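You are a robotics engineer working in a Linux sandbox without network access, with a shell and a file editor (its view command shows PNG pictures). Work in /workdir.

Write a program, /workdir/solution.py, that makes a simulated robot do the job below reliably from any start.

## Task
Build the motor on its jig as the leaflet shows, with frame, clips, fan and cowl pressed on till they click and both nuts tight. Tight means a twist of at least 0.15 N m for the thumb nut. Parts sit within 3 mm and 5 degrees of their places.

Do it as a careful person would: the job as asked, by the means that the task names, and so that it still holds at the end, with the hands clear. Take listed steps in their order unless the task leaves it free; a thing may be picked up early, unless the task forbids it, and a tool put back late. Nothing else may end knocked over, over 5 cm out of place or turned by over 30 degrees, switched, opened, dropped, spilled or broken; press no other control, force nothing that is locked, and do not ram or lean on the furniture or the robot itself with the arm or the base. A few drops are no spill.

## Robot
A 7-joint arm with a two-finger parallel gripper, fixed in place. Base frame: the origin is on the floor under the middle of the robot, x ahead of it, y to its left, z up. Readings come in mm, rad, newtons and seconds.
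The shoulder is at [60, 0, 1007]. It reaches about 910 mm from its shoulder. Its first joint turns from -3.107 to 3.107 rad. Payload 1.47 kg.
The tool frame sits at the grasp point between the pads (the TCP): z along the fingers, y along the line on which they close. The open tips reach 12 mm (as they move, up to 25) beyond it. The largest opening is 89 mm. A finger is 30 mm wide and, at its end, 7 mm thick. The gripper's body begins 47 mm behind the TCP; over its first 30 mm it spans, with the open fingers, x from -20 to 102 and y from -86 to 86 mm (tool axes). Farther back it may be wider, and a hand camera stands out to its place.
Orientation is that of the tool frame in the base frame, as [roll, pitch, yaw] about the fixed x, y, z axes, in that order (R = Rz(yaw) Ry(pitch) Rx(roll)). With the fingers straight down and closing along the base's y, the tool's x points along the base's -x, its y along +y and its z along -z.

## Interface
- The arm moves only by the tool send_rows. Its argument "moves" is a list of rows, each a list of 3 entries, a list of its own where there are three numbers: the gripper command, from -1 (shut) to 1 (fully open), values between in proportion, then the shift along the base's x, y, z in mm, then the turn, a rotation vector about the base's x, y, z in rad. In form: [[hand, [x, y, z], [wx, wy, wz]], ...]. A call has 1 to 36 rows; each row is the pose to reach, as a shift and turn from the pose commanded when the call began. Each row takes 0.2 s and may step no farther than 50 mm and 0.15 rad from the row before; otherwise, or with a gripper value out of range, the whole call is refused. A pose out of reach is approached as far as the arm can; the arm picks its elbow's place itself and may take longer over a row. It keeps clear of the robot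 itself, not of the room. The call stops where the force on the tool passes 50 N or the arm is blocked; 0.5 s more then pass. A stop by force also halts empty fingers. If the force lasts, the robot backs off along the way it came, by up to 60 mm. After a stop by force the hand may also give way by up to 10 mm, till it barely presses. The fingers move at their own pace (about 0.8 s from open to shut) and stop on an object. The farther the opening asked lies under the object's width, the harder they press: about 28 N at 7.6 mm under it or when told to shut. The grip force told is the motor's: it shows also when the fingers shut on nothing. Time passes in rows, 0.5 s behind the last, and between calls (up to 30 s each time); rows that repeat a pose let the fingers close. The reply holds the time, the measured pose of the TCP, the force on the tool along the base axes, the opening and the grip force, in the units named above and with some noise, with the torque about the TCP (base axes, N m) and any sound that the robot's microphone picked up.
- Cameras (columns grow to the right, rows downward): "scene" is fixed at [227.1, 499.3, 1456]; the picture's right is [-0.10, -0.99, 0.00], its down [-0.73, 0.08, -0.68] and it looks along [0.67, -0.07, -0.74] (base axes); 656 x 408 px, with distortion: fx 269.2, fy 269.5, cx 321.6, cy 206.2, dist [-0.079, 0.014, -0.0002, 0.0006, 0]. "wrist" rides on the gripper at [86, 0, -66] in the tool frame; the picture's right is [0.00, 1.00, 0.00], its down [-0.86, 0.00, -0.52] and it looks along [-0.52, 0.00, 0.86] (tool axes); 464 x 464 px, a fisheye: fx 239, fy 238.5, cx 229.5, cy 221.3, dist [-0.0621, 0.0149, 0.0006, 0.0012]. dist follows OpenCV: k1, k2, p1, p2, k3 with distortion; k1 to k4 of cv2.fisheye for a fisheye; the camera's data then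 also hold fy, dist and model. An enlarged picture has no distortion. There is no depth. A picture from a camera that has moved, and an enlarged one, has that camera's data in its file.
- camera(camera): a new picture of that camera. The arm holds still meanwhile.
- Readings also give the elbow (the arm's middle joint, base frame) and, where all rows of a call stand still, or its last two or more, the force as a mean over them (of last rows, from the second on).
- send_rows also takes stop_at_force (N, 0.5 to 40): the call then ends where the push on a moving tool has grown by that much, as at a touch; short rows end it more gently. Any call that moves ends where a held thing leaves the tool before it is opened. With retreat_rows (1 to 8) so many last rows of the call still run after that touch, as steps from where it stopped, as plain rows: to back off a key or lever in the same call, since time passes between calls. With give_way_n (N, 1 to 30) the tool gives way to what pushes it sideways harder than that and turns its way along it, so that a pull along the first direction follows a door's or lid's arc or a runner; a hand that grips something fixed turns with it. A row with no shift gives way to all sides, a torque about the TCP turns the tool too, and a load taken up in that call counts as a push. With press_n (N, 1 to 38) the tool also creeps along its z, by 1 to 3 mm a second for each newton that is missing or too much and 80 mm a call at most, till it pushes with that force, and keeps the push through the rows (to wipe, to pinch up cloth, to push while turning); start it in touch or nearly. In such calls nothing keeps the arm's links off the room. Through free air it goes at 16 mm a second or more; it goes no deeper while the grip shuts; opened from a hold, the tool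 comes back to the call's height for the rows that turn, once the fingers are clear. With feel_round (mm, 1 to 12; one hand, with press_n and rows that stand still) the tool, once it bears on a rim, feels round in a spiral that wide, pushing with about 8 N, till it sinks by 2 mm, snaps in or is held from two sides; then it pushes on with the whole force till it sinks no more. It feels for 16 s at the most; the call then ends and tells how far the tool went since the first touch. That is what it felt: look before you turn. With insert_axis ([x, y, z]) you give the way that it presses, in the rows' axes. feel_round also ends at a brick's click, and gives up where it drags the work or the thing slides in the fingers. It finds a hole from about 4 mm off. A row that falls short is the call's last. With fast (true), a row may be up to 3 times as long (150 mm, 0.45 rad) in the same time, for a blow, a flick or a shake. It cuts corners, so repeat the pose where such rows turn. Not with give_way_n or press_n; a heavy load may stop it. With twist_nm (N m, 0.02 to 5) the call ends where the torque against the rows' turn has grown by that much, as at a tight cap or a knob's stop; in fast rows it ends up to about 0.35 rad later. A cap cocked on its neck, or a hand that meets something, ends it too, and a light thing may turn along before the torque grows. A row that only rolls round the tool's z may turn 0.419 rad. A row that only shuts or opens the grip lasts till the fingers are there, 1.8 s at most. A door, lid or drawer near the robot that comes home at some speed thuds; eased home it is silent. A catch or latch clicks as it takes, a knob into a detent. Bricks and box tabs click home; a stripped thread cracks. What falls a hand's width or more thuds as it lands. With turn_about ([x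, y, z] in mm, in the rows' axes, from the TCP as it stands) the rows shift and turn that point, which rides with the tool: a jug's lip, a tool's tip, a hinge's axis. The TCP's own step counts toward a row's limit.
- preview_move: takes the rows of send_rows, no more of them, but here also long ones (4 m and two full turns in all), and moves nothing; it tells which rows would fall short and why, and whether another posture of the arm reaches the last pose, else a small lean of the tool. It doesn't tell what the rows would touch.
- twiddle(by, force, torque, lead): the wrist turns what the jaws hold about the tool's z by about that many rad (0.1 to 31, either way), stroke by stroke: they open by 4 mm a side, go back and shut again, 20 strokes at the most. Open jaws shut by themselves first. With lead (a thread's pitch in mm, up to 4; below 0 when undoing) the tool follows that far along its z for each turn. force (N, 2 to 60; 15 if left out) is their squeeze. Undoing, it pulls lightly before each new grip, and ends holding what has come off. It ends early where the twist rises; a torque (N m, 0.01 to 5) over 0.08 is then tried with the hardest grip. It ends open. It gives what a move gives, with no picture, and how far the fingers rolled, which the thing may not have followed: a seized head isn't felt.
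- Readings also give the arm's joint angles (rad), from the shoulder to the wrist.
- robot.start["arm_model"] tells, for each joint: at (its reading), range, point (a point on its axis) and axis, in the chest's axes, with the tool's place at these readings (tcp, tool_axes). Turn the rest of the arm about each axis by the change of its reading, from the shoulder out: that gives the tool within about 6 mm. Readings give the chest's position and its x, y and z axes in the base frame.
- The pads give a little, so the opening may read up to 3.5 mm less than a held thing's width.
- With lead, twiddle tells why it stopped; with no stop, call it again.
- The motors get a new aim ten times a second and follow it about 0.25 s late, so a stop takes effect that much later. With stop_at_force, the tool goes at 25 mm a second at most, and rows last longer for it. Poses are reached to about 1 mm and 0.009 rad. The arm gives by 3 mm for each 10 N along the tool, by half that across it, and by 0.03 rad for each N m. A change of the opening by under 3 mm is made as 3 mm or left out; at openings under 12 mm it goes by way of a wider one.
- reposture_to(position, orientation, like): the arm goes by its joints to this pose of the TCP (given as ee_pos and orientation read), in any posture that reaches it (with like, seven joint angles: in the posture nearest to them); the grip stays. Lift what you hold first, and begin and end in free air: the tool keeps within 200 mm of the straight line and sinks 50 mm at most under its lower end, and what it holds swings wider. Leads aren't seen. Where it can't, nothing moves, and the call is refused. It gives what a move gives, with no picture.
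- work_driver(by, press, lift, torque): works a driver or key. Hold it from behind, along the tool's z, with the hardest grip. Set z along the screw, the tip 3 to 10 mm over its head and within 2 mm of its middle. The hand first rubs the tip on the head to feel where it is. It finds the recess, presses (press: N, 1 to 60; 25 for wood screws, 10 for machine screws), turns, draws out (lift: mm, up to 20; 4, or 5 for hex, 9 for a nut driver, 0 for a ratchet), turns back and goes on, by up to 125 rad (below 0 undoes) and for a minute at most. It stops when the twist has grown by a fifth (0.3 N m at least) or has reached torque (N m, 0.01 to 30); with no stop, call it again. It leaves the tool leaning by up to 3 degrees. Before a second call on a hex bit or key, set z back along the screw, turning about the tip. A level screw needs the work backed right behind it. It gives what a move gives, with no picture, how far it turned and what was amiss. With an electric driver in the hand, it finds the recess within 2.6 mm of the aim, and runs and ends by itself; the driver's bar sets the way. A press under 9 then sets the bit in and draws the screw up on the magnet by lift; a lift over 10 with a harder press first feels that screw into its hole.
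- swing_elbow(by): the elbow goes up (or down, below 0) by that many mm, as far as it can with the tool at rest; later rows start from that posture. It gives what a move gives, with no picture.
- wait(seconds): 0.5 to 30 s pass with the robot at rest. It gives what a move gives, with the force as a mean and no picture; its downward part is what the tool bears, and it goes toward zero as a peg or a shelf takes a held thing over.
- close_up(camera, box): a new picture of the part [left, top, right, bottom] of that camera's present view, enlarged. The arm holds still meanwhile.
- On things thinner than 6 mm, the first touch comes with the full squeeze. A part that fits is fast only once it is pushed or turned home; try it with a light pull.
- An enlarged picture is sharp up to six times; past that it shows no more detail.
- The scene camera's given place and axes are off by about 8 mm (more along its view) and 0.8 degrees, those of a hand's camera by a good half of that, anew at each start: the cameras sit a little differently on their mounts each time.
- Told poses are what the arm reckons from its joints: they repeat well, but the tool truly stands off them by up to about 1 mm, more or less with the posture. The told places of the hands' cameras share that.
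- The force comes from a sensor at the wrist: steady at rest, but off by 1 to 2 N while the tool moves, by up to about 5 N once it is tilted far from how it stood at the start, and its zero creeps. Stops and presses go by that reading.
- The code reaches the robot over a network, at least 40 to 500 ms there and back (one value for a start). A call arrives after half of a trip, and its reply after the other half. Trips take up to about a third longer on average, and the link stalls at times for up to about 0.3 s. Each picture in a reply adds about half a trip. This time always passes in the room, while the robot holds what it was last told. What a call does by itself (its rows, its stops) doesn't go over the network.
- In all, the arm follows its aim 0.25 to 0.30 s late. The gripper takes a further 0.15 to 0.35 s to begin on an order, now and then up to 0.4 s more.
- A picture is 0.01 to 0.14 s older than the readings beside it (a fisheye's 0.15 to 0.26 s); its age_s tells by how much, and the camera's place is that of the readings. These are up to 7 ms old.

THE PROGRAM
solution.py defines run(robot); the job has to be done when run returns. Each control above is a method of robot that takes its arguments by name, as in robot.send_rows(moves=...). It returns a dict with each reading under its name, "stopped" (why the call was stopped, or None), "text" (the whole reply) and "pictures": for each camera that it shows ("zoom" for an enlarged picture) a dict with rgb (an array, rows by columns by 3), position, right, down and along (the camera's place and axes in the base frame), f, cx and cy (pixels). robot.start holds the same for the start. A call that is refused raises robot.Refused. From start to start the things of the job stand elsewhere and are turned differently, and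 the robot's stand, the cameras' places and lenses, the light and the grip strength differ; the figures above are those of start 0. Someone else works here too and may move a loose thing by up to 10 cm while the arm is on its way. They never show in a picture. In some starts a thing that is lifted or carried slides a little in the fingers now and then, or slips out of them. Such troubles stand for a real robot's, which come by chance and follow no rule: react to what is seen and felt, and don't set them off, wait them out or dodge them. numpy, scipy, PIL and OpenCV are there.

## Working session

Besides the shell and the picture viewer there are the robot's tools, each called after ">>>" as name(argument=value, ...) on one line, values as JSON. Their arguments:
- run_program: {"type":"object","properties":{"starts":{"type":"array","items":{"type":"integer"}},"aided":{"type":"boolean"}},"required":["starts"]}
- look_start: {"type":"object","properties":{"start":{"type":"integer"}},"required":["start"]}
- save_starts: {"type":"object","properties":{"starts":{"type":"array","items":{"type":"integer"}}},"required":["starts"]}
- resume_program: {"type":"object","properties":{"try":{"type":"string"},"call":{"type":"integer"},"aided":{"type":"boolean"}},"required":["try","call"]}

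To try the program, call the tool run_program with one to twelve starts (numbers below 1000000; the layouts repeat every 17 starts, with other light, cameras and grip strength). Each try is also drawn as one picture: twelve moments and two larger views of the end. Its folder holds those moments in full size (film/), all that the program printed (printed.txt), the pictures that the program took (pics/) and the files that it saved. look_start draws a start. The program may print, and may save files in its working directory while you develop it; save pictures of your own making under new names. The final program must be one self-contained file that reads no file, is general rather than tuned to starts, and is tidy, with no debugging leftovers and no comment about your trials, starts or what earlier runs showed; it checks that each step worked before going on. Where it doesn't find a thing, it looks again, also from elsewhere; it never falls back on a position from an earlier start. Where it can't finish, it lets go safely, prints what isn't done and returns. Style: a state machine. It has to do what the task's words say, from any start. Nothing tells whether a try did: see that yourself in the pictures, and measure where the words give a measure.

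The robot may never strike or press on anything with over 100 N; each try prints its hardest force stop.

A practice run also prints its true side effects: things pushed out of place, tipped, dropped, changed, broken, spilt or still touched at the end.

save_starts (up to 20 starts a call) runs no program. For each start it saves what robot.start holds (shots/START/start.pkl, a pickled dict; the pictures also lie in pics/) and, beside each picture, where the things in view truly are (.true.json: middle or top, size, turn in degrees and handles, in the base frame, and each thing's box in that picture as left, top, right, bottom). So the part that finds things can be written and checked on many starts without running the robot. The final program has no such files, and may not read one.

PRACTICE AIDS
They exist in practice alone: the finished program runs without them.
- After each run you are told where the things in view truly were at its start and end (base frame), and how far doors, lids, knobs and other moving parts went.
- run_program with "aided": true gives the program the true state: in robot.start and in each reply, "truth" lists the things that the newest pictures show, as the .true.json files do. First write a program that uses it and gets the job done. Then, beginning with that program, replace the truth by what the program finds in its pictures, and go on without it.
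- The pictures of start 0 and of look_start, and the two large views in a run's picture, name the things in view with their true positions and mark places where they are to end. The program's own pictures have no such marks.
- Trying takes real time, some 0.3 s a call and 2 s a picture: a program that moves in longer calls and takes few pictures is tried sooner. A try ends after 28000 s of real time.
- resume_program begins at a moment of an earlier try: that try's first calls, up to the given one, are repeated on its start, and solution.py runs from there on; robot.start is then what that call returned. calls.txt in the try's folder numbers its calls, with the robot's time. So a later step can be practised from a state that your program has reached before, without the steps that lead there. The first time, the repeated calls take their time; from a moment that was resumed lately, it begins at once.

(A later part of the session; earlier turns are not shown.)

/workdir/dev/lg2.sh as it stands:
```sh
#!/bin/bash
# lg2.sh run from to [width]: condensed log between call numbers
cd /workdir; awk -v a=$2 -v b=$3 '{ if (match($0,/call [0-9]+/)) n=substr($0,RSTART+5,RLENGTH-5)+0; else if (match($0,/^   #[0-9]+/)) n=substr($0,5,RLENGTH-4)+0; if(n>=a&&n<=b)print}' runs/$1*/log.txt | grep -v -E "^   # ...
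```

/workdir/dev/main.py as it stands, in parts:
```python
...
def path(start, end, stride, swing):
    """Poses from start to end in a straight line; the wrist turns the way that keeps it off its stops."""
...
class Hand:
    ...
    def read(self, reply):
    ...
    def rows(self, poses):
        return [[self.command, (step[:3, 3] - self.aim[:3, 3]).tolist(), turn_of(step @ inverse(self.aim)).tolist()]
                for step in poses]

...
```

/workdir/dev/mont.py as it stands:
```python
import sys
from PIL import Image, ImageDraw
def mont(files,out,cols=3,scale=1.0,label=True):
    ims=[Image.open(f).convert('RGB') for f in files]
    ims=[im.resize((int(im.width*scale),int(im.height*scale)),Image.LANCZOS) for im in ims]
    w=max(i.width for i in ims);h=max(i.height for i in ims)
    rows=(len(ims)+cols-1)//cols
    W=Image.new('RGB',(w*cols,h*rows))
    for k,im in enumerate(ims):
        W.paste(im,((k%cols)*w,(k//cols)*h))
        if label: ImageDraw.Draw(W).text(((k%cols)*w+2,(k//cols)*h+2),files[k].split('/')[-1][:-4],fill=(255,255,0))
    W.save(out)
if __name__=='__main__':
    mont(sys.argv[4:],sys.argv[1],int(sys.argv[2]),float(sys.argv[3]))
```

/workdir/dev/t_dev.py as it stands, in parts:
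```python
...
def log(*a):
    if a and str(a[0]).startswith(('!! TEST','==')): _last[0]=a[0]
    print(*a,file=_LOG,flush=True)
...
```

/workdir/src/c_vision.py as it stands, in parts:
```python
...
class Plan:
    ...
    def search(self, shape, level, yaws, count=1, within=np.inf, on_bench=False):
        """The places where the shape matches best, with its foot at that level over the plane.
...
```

View /workdir/pics/m.png

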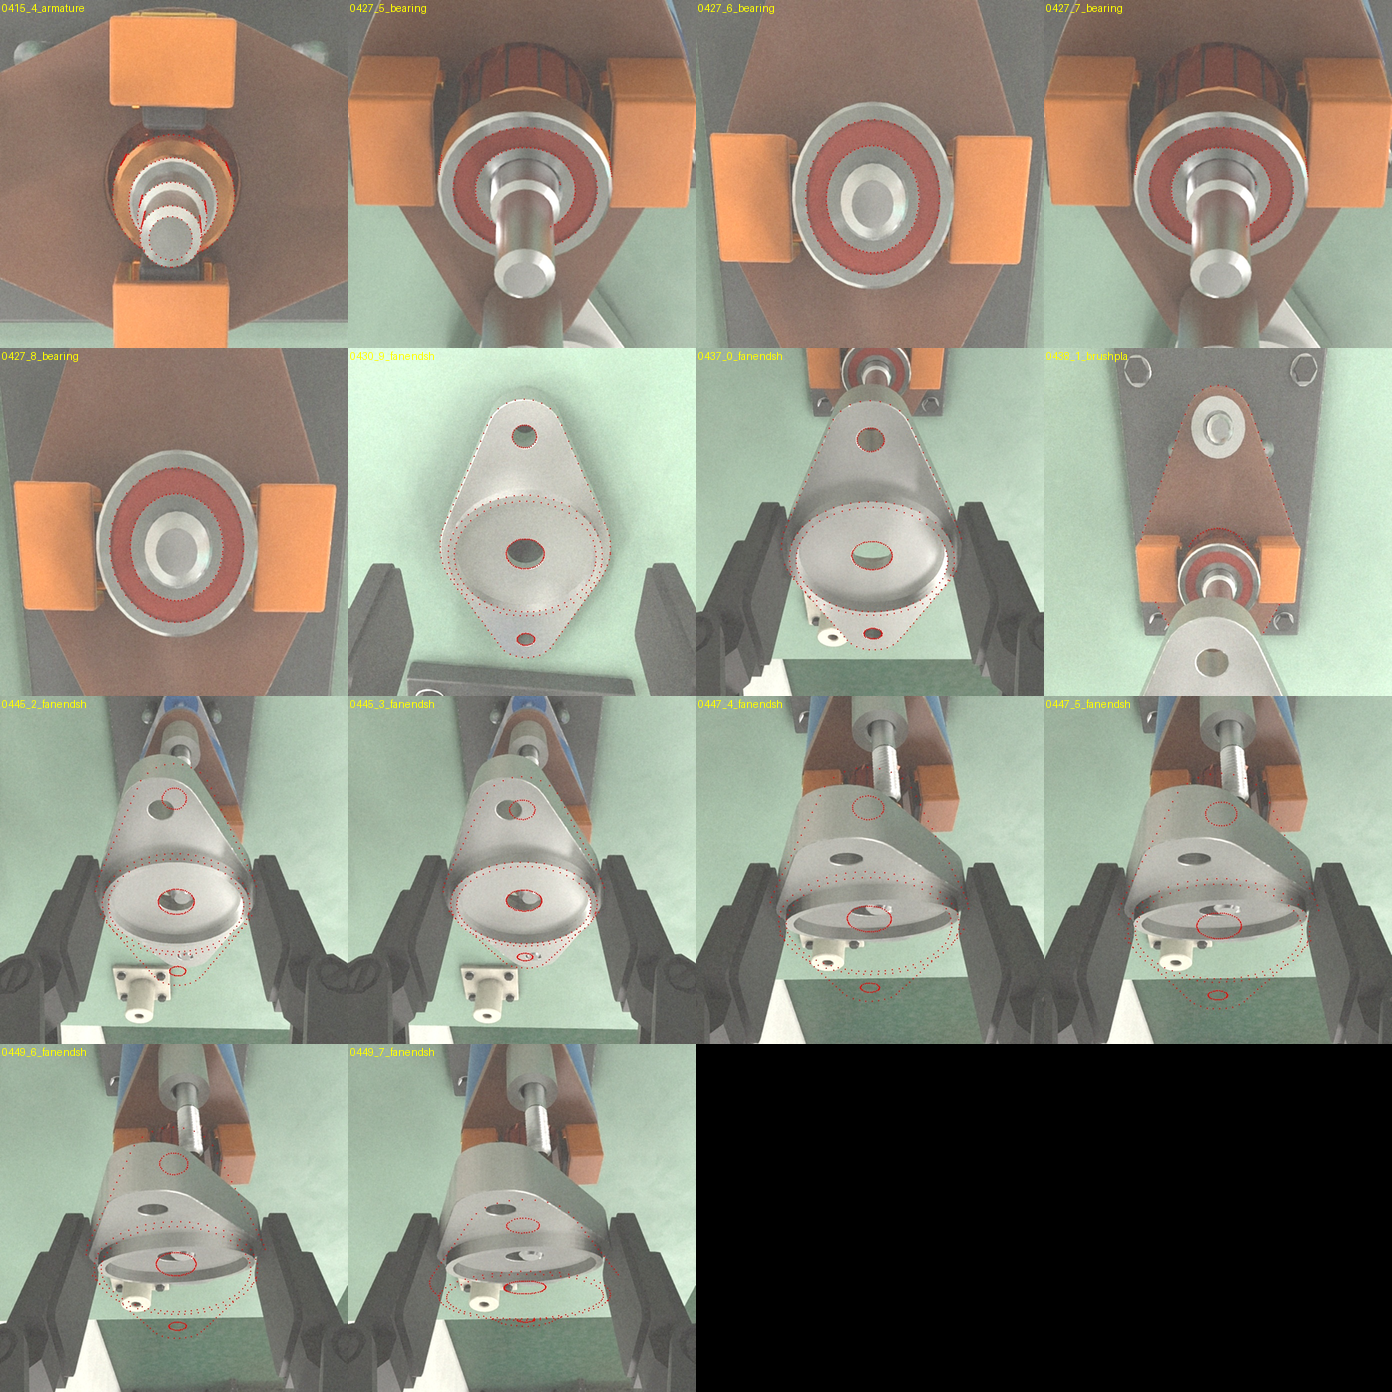

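```bash
cd /workdir; grep -E "^   #4(3[3-9]|4[0-9]|5[0-2]) " runs/031_start50/log.txt | cut -c1-170; echo; for d in runs/03[01]_* runs/02[89]_*; do awk -v d=$d '/fan end shield insert/{f=1; s=""; next} f&&/^==/{print substr(d,6), s; f=0} f&&/#/{l=$0; sub(/.* p\[/,"[",l); sub(/w5.*stopped/," STOP",l); sub(/ w[0-9.]+$/,"",l); gsub(/ +/," ",l); if ($0~/stop|pres/) s=s" "substr(l,1,50)}' $d/log.txt; done
```

```text
   #433 2  t884 p[-154.4   -7.4  -12. ] F[-0.1 -0.3  0.5] w58.1
   #434 2  t885 p[-154.7   -7.1    3.2] F[ 0.1 -0.1 -0.9] w58.1
   #435 32  t894 p[-60.9   1.3 155.1] F[ 0.   0.3 -1. ] w58.1
   #436 10  t897 p[-44.1   2.5 161.7] F[ 0.2 -0.2 -0.9] w58.1
   #439 6  t899 p[  0.1   2.2 151.3] F[-0.3  0.  -1.1] w58.1
   #440 5  t901 p[ -0.1   2.1 151.4] F[ 0.1  0.  -0.6] w58.1
   #441 5  t902 p[ -0.2   2.1 151.6] F[ 0.2 -0.3 -0.9] w58.1
   #442 10 {'stop': 5} t904 p[ -1.    2.9 143.2] F[-0.5  1.9 -1. ] w58.1 stopped in row 5:
   #443 2 {'pres': 10, 'feel': 3, 'inse': [0, 0, -1]} t921 p[ -0.7   0.9 137.6] F[1.3 4.3 5.8] w57.7 the tool went since the first touch: [-0.7, -1.5, -1.8]
   #444 2  t922 p[ -0.6   0.8 137.6] F[1.2 4.3 6. ] w57.7
   #446 11  t926 p[-42.5  -1.1 159.2] F[ 0.1  0.  -8.7] w57.7
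   #448 2  t927 p[-42.4  -1.1 159.1] F[ 0.3 -0.3 -8.7] w57.7
   #450 21  t933 p[-159.3   42.   120.4] F[-0.8 -1.   4.5] w57.7
   #451 34 {'stop': 3} t934 p[-159.4   41.9  125.2] F[-1.  -0.6 -0.6] w57.7 stopped in row 2:
   #452 2  t936 p[-159.4   41.4  123.7] F[0.2 0.  0.3] w67.9

030_start41  [ -2. 0. 118.7] F[-0.2 0.8 1.8]
030_start42  [ -0.1 1.2 118.2] F[-0.1 -0.4 0.2] STOP in row 10
030_start43  [ 0.7 1. 118.7] F[-0.1 -0.6 2.4]
030_start45  [ -0.7 0.5 118.3] F[ 0. -0.4 1.8]
030_start47  [ -1.2 0.9 118.5] F[ 0.7 -0.5 3.2]
031_start49  [ -0.1 -0. 151.7] F[-0.5 1.1 -0.8] w58.1 stops so  [ 0.3 0.3 117.8] F[-1.1 0.4 3.1] w58.1 stops so fa
031_start50  [ -1. 2.9 143.2] F[-0.5 1.9 -1. ] STOP in row 5: [ -0.7 0.9 137.6] F[1.3 4.3 5.8] w57.7 the tool we
031_start51  [ 1. 1.2 151.6] F[ 0.3 0. -1.2] w58.0 stops so far [ 1.2 1. 117.9] F[ 0.2 -0.5 1.8] w58.0 stops so fa
031_start52  [ 0.5 1. 118.9] F[-0.9 -0.6 2.7]
031_start55  [ 1.1 -0.6 117.9] F[ 0.3 -0.3 0.6]
031_start56  [ 1.3 0.8 118.2] F[-1.8 0.2 0.3] STOP in row 10
028_start26  [ 0.5 -0.1 119. ] F[1.5 0.9 2. ]
028_start27  [ -0.2 0.8 118. ] F[-0.4 -1.5 1.6]
028_start28  [ 0.1 0.7 118. ] F[0. 0.4 1.9]
028_start29  [ -0.5 0.5 118.3] F[0.3 0.4 2.6]
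028_start30  [ 0.9 1.4 140.6] F[ 0.1 -0.7 -1.1] STOP in row 5: [ 0.8 1. 119. ] F[ 0. -0.9 0. ] STOP in row 2: it 
028_start31  [ 0.1 0.8 118.9] F[-1.2 -0.5 3. ]
028_start32  [ -1.1 -0.1 118.3] F[0.7 0. 2.2]
029_start33  [ -0.1 0.2 119.4] F[0.3 0.4 2.6]
029_start34  [ 0. 1. 151.2] F[ 0. 0.7 -0.5] w58.0 stops so far: [ 0. 1. 117.9] F[-0.3 0.4 1. ] STOP in row 10
029_start35  [ -1.5 0.3 118.1] F[-0.1 -1. -0.2] STOP in row 10
029_start36  [ 1.1 1.6 117.6] F[-0.3 -0.1 3.5]
029_start37  [ -0.4 0.8 119.2] F[-0.4 -0.5 2. ]
029_start38  [ -0.7 0.4 118.5] F[ 0.1 -0.6 2.4]
029_start39  [ 0.6 1.1 124.4] F[ 0.5 -0.4 -1.7] STOP in row 9: [ 0.5 3.4 118.5] F[-5.1 -3.7 8.5] w58.0 the tool w
```

```bash
cd /workdir; cat > dev/x27.py <<'EOF'
import re,glob,collections,numpy as np,os
tot=collections.Counter(); rows=collections.defaultdict(list)
for d in sorted(glob.glob('/workdir/runs/02[5-9]*')+glob.glob('/workdir/runs/03*')):
    if not os.path.exists(d+'/log.txt'): continue
    L=open(d+'/log.txt').read()
    for m in re.finditer(r'== (\d+) ([a-z ]+) insert call (\d+).*\n((?:[^=].*\n)*)',L):
        k=int(m[1]); tot[k]+=1; b=m[4]; ls=[l for l in b.splitlines() if l.startswith('   #')]
        P=lambda l:np.array([float(x) for x in re.search(r' p\[(.*?)\]',l)[1].split()])
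        for i,l in enumerate(ls):
            if "'feel'" in l:
                a,c,s=P(ls[i-1]),P(l),P(ls[i-2]); ts=[int(re.search(r' t(\d+)',x)[1]) for x in ls[i-1:i+1]]
                rows[k].append(f"{os.path.basename(d)[1:].replace('_start',':')}#{m[3]} dn{s[2]-a[2]:.0f} dr{np.linalg.norm((a-s)[:2]):.1f} sank{a[2]-c[2]:.0f} {ts[1]-ts[0]}s{' FAIL' if 'SETBACK' in b else ''}")
for k in sorted(tot): print(k,tot[k],len(rows[k]),' | '.join(rows[k]))
EOF
python3 dev/x27.py
```

```text
0 46 0 
1 46 1 25:10#109 dn4 dr0.9 sank0 8s
2 47 0 
3 46 8 27:22#149 dn9 dr0.2 sank6 10s FAIL | 27:22#157 dn10 dr1.5 sank33 13s | 28:27#144 dn9 dr1.0 sank34 15s | 28:28#147 dn6 dr0.8 sank37 10s | 30:46#136 dn5 dr0.3 sank37 9s | 31:55#143 dn6 dr0.7 sank1 17s FAIL | 31:55#151 dn6 dr0.6 sank1 17s FAIL | 31:55#159 dn7 dr0.1 sank1 17s FAIL
4 43 3 28:28#185 dn30 dr1.2 sank13 19s FAIL | 29:38#253 dn8 dr0.3 sank36 8s | 31:55#206 dn7 dr0.6 sank36 13s FAIL
5 40 0 
6 39 2 29:35#274 dn13 dr0.4 sank48 21s | 30:42#252 dn12 dr0.1 sank45 5s
7 39 2 27:16#218 dn14 dr0.5 sank4 17s | 27:22#240 dn14 dr1.2 sank5 17s
8 38 2 25:13#260 dn12 dr0.7 sank5 6s | 28:27#335 dn13 dr0.4 sank4 18s
9 38 3 25:8#252 dn13 dr1.2 sank5 6s | 28:26#253 dn14 dr0.4 sank4 17s | 29:36#283 dn13 dr1.1 sank5 5s
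10 42 10 25:13#342 dn13 dr0.6 sank5 5s | 25:14#341 dn4 dr0.2 sank0 17s FAIL | 25:14#350 dn2 dr1.1 sank0 17s FAIL | 25:14#392 dn11 dr1.0 sank5 6s | 27:17#322 dn14 dr0.5 sank5 5s | 28:29#342 dn13 dr0.9 sank5 6s | 29:35#357 dn13 dr1.4 sank5 6s | 29:38#400 dn12 dr0.9 sank5 5s | 30:45#306 dn12 dr0.3 sank5 5s | 30:47#315 dn13 dr0.9 sank5 6s
11 41 18 25:10#386 dn6 dr0.4 sank43 5s | 25:4#378 dn20 dr0.3 sank27 18s | 27:18#404 dn5 dr0.6 sank43 5s | 27:19#326 dn7 dr0.8 sank43 4s | 27:20#364 dn20 dr0.2 sank28 4s | 27:22#421 dn6 dr0.6 sank42 5s | 28:25#332 dn5 dr0.5 sank43 20s FAIL | 28:26#297 dn6 dr0.4 sank42 20s | 28:30#335 dn4 dr0.2 sank43 6s | 28:31#350 dn4 dr0.5 sank43 5s | 29:34#413 dn20 dr0.4 sank26 13s FAIL | 29:34#421 dn1 dr0.2 sank44 9s | 30:41#395 dn6 dr0.4 sank42 14s FAIL | 30:42#372 dn4 dr0.3 sank42 5s | 31:49#492 dn20 dr0.3 sank28 19s | 31:52#376 dn5 dr0.3 sank42 5s | 31:55#456 dn5 dr0.1 sank42 20s | 31:56#388 dn21 dr0.5 sank27 19s
12 38 23 25:4#401 dn20 dr0.9 sank28 19s | 25:8#395 dn21 dr0.5 sank27 19s | 27:17#405 dn6 dr0.4 sank42 5s | 27:18#425 dn21 dr0.4 sank27 19s | 27:19#361 dn4 dr0.3 sank43 5s | 27:20#385 dn5 dr0.3 sank43 6s | 27:22#455 dn6 dr0.5 sank42 20s | 27:24#551 dn6 dr0.4 sank43 5s | 28:25#361 dn5 dr0.2 sank42 5s | 28:27#458 dn5 dr0.6 sank43 20s | 28:28#779 dn5 dr0.4 sank42 5s | 28:30#355 dn5 dr0.5 sank42 5s | 28:31#387 dn21 dr0.3 sank27 18s | 28:32#432 dn21 dr0.2 sank27 19s | 29:33#505 dn20 dr0.4 sank27 19s | 29:36#385 dn5 dr0.4 sank42 5s | 30:41#425 dn4 dr0.2 sank42 5s | 30:42#392 dn4 dr0.8 sank43 6s | 30:43#409 dn20 dr0.2 sank27 19s | 31:49#513 dn5 dr0.5 sank42 20s | 31:50#393 dn5 dr0.6 sank42 4s | 31:52#397 dn4 dr0.7 sank43 4s | 31:55#480 dn4 dr0.3 sank42 5s
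13 36 0 
14 36 4 27:19#414 dn27 dr1.1 sank7 18s | 28:30#407 dn12 dr0.4 sank22 4s | 29:39#440 dn28 dr0.3 sank6 17s | 31:50#438 dn8 dr1.1 sank6 17s FAIL
15 35 7 27:17#461 dn5 dr0.2 sank5 18s | 27:20#456 dn6 dr0.5 sank6 17s | 28:28#837 dn4 dr1.0 sank6 3s | 28:30#426 dn6 dr0.4 sank5 18s | 29:33#575 dn6 dr0.5 sank5 18s | 29:34#540 dn5 dr0.8 sank6 17s | 30:45#482 dn6 dr0.4 sank5 18s
16 33 11 25:13#514 dn6 dr0.5 sank5 18s | 25:4#520 dn6 dr0.3 sank6 17s | 27:20#553 dn6 dr0.7 sank6 17s | 28:27#605 dn6 dr0.5 sank4 18s | 28:32#568 dn6 dr0.5 sank5 17s | 29:36#500 dn6 dr0.7 sank5 18s | 29:39#519 dn5 dr0.3 sank6 17s | 30:42#570 dn5 dr0.1 sank6 18s | 30:43#524 dn6 dr0.1 sank6 17s | 30:45#522 dn6 dr0.3 sank5 18s | 31:49#624 dn5 dr0.1 sank6 18s
17 33 9 25:13#551 dn7 dr0.1 sank12 18s | 25:8#524 dn5 dr0.9 sank13 18s | 27:24#805 dn6 dr0.8 sank13 3s | 28:31#586 dn6 dr0.4 sank13 3s | 29:36#536 dn6 dr0.7 sank12 3s | 29:38#583 dn7 dr0.5 sank12 18s | 30:41#608 dn6 dr0.5 sank12 3s | 30:42#609 dn6 dr1.0 sank13 6s | 31:51#664 dn6 dr0.5 sank12 3s
18 35 1 28:29#633 dn16 dr0.6 sank1 18s FAIL
```

```bash
cd /workdir; dev/lg2.sh 031_start52 489 560 150 | grep -E "identify|fit|==" | head -24; echo; dev/lg2.sh 031_start54 86 145 150 | grep -E "identify|fit|==" | head -20; python3 dev/mont.py pics/m.png 4 0.5 $(ls runs/031_start52/ov/0[45]* | awk -F/ '{n=substr($NF,1,4)+0; if(n>492)print}' | head -8) $(ls runs/031_start54/ov/0* | awk -F/ '{n=substr($NF,1,4)+0; if(n>90)print}' | head -8)
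```

```text
== 16 thumb nut bring call 491 real 1044
== 16 thumb nut search call 494 real 1052
 identify at [173.29 -29.03 -33.68] 20s [0.44, 0.39, 0.37, 0.37, 0.37, 0.34, 0.34, 0.33] tilt 90 bottom 0.5
 fit 0500_5_thumbnut s0.29 n187 J[164.87 -23.64 -22.09] yaw61.9 up[ 50.52 -27.02]
 identify at [175.39 -14.18 -33.68] 16s [0.49, 0.44, 0.41, 0.39, 0.39, 0.38, 0.35, 0.35] tilt 117 bottom -0.4
 fit 0504_7_thumbnut s0.41 n228 J[166.35 -11.26 -17.88] yaw71.5 up[ 49.24 -12.83]
 identify at [163.76 -40.71 -33.68] 8s [0.51, 0.5, 0.5, 0.47, 0.44, 0.41, 0.37, 0.36] tilt 77 bottom 0.6
 fit 0508_9_thumbnut s0.44 n191 J[161.77 -33.88 -23.35] yaw-43.8 up[-38.56 -40.39]
 identify at [166.89 -1.46 -33.68] 11s [0.46, 0.46, 0.41, 0.41, 0.41, 0.4, 0.4, 0.39] tilt 90 bottom 0.6
 fit 0512_1_thumbnut s0.38 n231 J[162.72 -0.34 -21.98] yaw-6.3 up[ -6.32 -56.95]
 identify at [260.15 99.55 -33.68] 7s [0.45, 0.45, 0.44, 0.44, 0.44, 0.26, 0.26, 0.26] tilt 95 bottom 1.1
 fit 0518_3_thumbnut s0.26 n191 J[256.93 121.29 -20.4 ] yaw1.0 up[ 0.12 -57.11]
 identify at [-347.4 52.25 -33.68] 10s [0.51, 0.51, 0.49, 0.49, 0.47, 0.47, 0.46, 0.45] tilt 68 bottom -0.5
 fit 0528_5_thumbnut s0.33 n197 J[-343.53 44.52 -25.69] yaw-88.9 up[-53.27 -0.02]
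 identify at [334.22 104.89 -33.68] 6s [0.52, 0.51, 0.47, 0.46, 0.46, 0.46, 0.41, 0.31] tilt 67 bottom -1.0
 fit 0538_7_thumbnut s0.30 n196 J[342.1 105.16 -26.45] yaw-179.5 up[-0.07 52.55]
 identify at [319.37 111.23 -33.68] 7s [0.49, 0.47, 0.46, 0.44, 0.42, 0.42, 0.41, 0.4] tilt 88 bottom 0.2
 fit 0542_9_thumbnut s0.43 n250 J[310.72 95.27 -22.58] yaw141.1 up[36. 44.54]
 identify at [304.51 115.46 -33.68] 12s [0.55, 0.49, 0.47, 0.46, 0.34, 0.34, 0.31, 0.3] tilt 71 bottom 5.6
 fit 0546_1_thumbnut s0.30 n196 J[296.9 103.14 -19.24] yaw179.3 up[-0.06 54.07]
== 16 thumb nut survey call 554 real 1219

== 2 frame bring call 88 real 199
== 2 frame search call 91 real 205
 identify at [-80.55 -1.61 -33.21] 34s [0.39, 0.36, 0.35, 0.35, 0.33, 0.31, 0.31, 0.31] tilt 89 bottom 0.3
 fit 0097_7_frame s0.27 n621 J[-104.25 37.38 -4.68] yaw28.4 up[ 27.08 -50.49]
== 2 frame survey call 119 real 268
== 2 frame search call 144 real 294
```

View /workdir/pics/m.png

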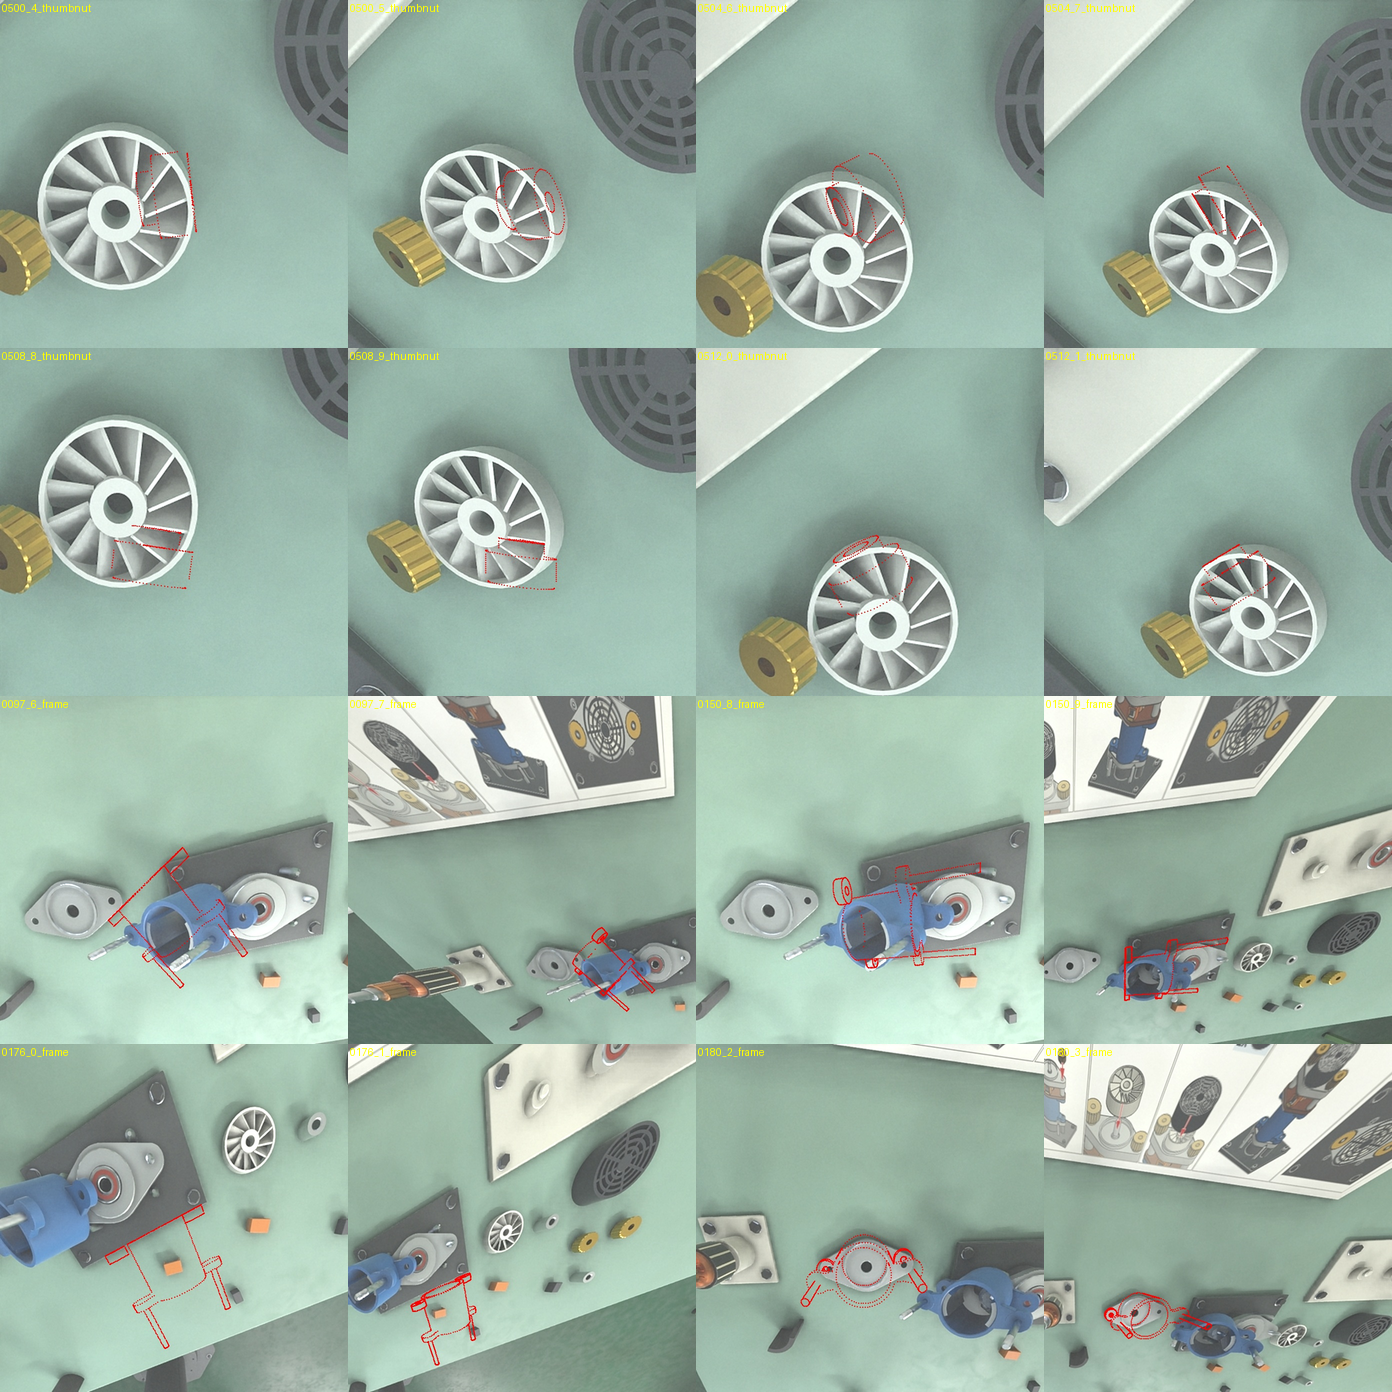

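```bash
cd /workdir; dev/lg2.sh 031_start49 128 200 150 | grep -E "identify|fit|grasp" | head -14; echo; dev/lg2.sh 031_start55 135 172 170 | grep -E "fit|#|slip|grasp" | head -34; python3 dev/mont.py pics/m.png 4 0.5 runs/031_start49/ov/01{31,38,40}_* runs/031_start55/ov/01{3[6-9],4[0-9],5[0-2]}_*
```

```text
 fit 0129_8_magnet s0.84 n140 J[ 0.23 0.66 13.6 ] yaw0.6 up[-0.09 -0.42]
 fit 0129_0_magnet s0.83 n140 J[ 0.24 0.66 13.6 ] yaw0.6 up[-0.1 -0.41]
 grasp at [316.79 498.92 780.2 ] wrist -38 tilt 30 room 9 cost 44 span 40.1 TURN to 0 slant 30 drop 0.0
 fit 0131_1_magnet s0.57 n174 J[-371.74 -30.81 -33.87] yaw-10.9 up[-0.04 -0.01]
 identify at [-366.1 -15.61 -33.94] 8s [0.9, 0.9, 0.9, 0.9, 0.79, 0.79, 0.79, 0.79] tilt 0 bottom -0.2
 fit 0138_3_magnet s0.72 n172 J[-371.33 -31.09 -34.16] yaw-20.1 up[-0.04 -0.02]
 grasp at [316.85 498.89 780.12] wrist -38 tilt 30 room 9 cost 39 span 40.1 TURN to 0 slant 30 drop 0.0
 fit 0140_4_magnet s0.47 n186 J[-371.87 -30.64 -33.96] yaw-13.1 up[-0.05 0. ]
 identify at [-365.04 -14.55 -33.94] 9s [0.8, 0.8, 0.8, 0.8, 0.73, 0.73, 0.72, 0.72] tilt 0 bottom 0.0
 fit 0147_6_magnet s0.73 n207 J[-371.76 -30.95 -34. ] yaw-21.3 up[-0.02 -0.25]
 grasp at [316.72 499.14 780.12] wrist -39 tilt 30 room 9 cost 44 span 40.1 TURN to 0 slant 30 drop 0.0
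 fit 0149_7_magnet s0.60 n177 J[-372.05 -30.71 -33.99] yaw-11.9 up[-0.06 -0.07]
 identify at [-365.04 -14.55 -33.94] 5s [0.88, 0.88, 0.88, 0.88, 0.82, 0.82, 0.82, 0.81] tilt 0 bottom -0.5
 fit 0156_9_magnet s0.68 n175 J[-371.41 -30.96 -34.5 ] yaw-20.6 up[ 0.07 -0.19]

 #137 8 {'stop': 6} t299 p[-332.3 -35.3 30.3] F[0.3 0.1 0. ] w25.2
 fit 0142_0_magnet s0.77 n110 J[-44.93 0.96 127.24] yaw5.2 up[1.81 0.09]
 fit 0143_1_frame s0.77 n354 J[0.58 0.33 9.98] yaw-0.2 up[0. 0.02]
 slip [-0.94 0.33 0.46] [-0.03 -1.47 -5.2 ]
 #145 12 {'stop': 5} t318 p[ 0.8 18.8 131.9] F[-0.2 -0.4 0. ] w11.6 stopped in row 4:
 #146 2 {'pres': 10, 'feel': 3, 'inse': [0, 0, -1]} t335 p[ 1.1 16.9 130.9] F[1.1 0.2 6.6] w11.6 the tool went since the first touch: [-1.3, -1.8, -1.1]
 fit 0148_2_magnet s0.42 n108 J[ 2.47 -1.38 66.12] yaw-1.1 up[-1.21 0.28]
 fit 0148_3_magnet s0.67 n113 J[ 3.38 -1.75 67.1 ] yaw-4.2 up[-1.2 0.44]
 fit 0150_4_magnet s0.71 n110 J[-45.66 -0.91 122.09] yaw-0.5 up[0.14 0.52]
 fit 0150_5_magnet s0.71 n110 J[-45.87 -0.86 121.76] yaw-0.7 up[-0.09 0.57]
 fit 0151_6_frame s0.73 n340 J[ 1.67 0.39 10.05] yaw-1.4 up[-0.03 0.07]
 slip [-0.05 -0.07 0.14] [-0.15 0.01 0.41]
 #153 12 {'stop': 5} t344 p[ -0.3 19.3 131.5] F[0. 0. 0.2] w11.6 stopped in row 4:
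 #154 2 {'pres': 10, 'feel': 3, 'inse': [0, 0, -1]} t361 p[ -0.5 19.2 130.2] F[-0.3 -3.5 7.8] w11.6 the tool went since the first touch: [-0.4, 0.0, -1.1]
 fit 0156_7_magnet s0.62 n112 J[ 2.2 0.62 66.51] yaw-3.6 up[-2.24 1. ]
 fit 0156_8_magnet s0.64 n110 J[-0.06 1. 64.76] yaw-4.7 up[-2.04 1.09]
 fit 0158_9_magnet s0.75 n112 J[-47.64 2.65 121.63] yaw-0.0 up[0.59 0.12]
 fit 0159_0_frame s0.78 n339 J[ 1.36 0.49 10.06] yaw-1.4 up[-0.05 0.07]
 slip [-0.06 -0.05 0.24] [-0.08 0.14 -0.16]
 #162 12 {'stop': 5} t372 p[ 0.4 18.2 131.1] F[-0.2 -0.2 0.2] w11.6 stopped in row 5:
 #163 2 {'pres': 10, 'feel': 3, 'inse': [0, 0, -1]} t389 p[ -0.9 20.3 130.3] F[-2.3 -3.7 7.5] w11.6 the tool went since the first touch: [0.3, 2.1, -0.9]
 #165 19 {'stop': 3} t398 p[ 59.3 100. 30.5] F[ 0.4 -0.1 -0.3] w11.6 stopped in row 11
 fit 0173_2_magnet s0.75 n147 J[ 60.04 82. -34.38] yaw-15.0 up[-0.22 0.1 ]Traceback (most recent call last):
  File "/workdir/dev/mont.py", line 14, in <module>
    mont(sys.argv[4:],sys.argv[1],int(sys.argv[2]),float(sys.argv[3]))
    ~~~~^^^^^^^^^^^^^^^^^^^^^^^^^^^^^^^^^^^^^^^^^^^^^^^^^^^^^^^^^^^^^^
  File "/workdir/dev/mont.py", line 4, in mont
    ims=[Image.open(f).convert('RGB') for f in files]
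         ~~~~~~~~~~^^^
    fp = builtins.open(filename, "rb")
FileNotFoundError: [Errno 2] No such file or directory: 'runs/031_start55/ov/013[6-9]_*'
```

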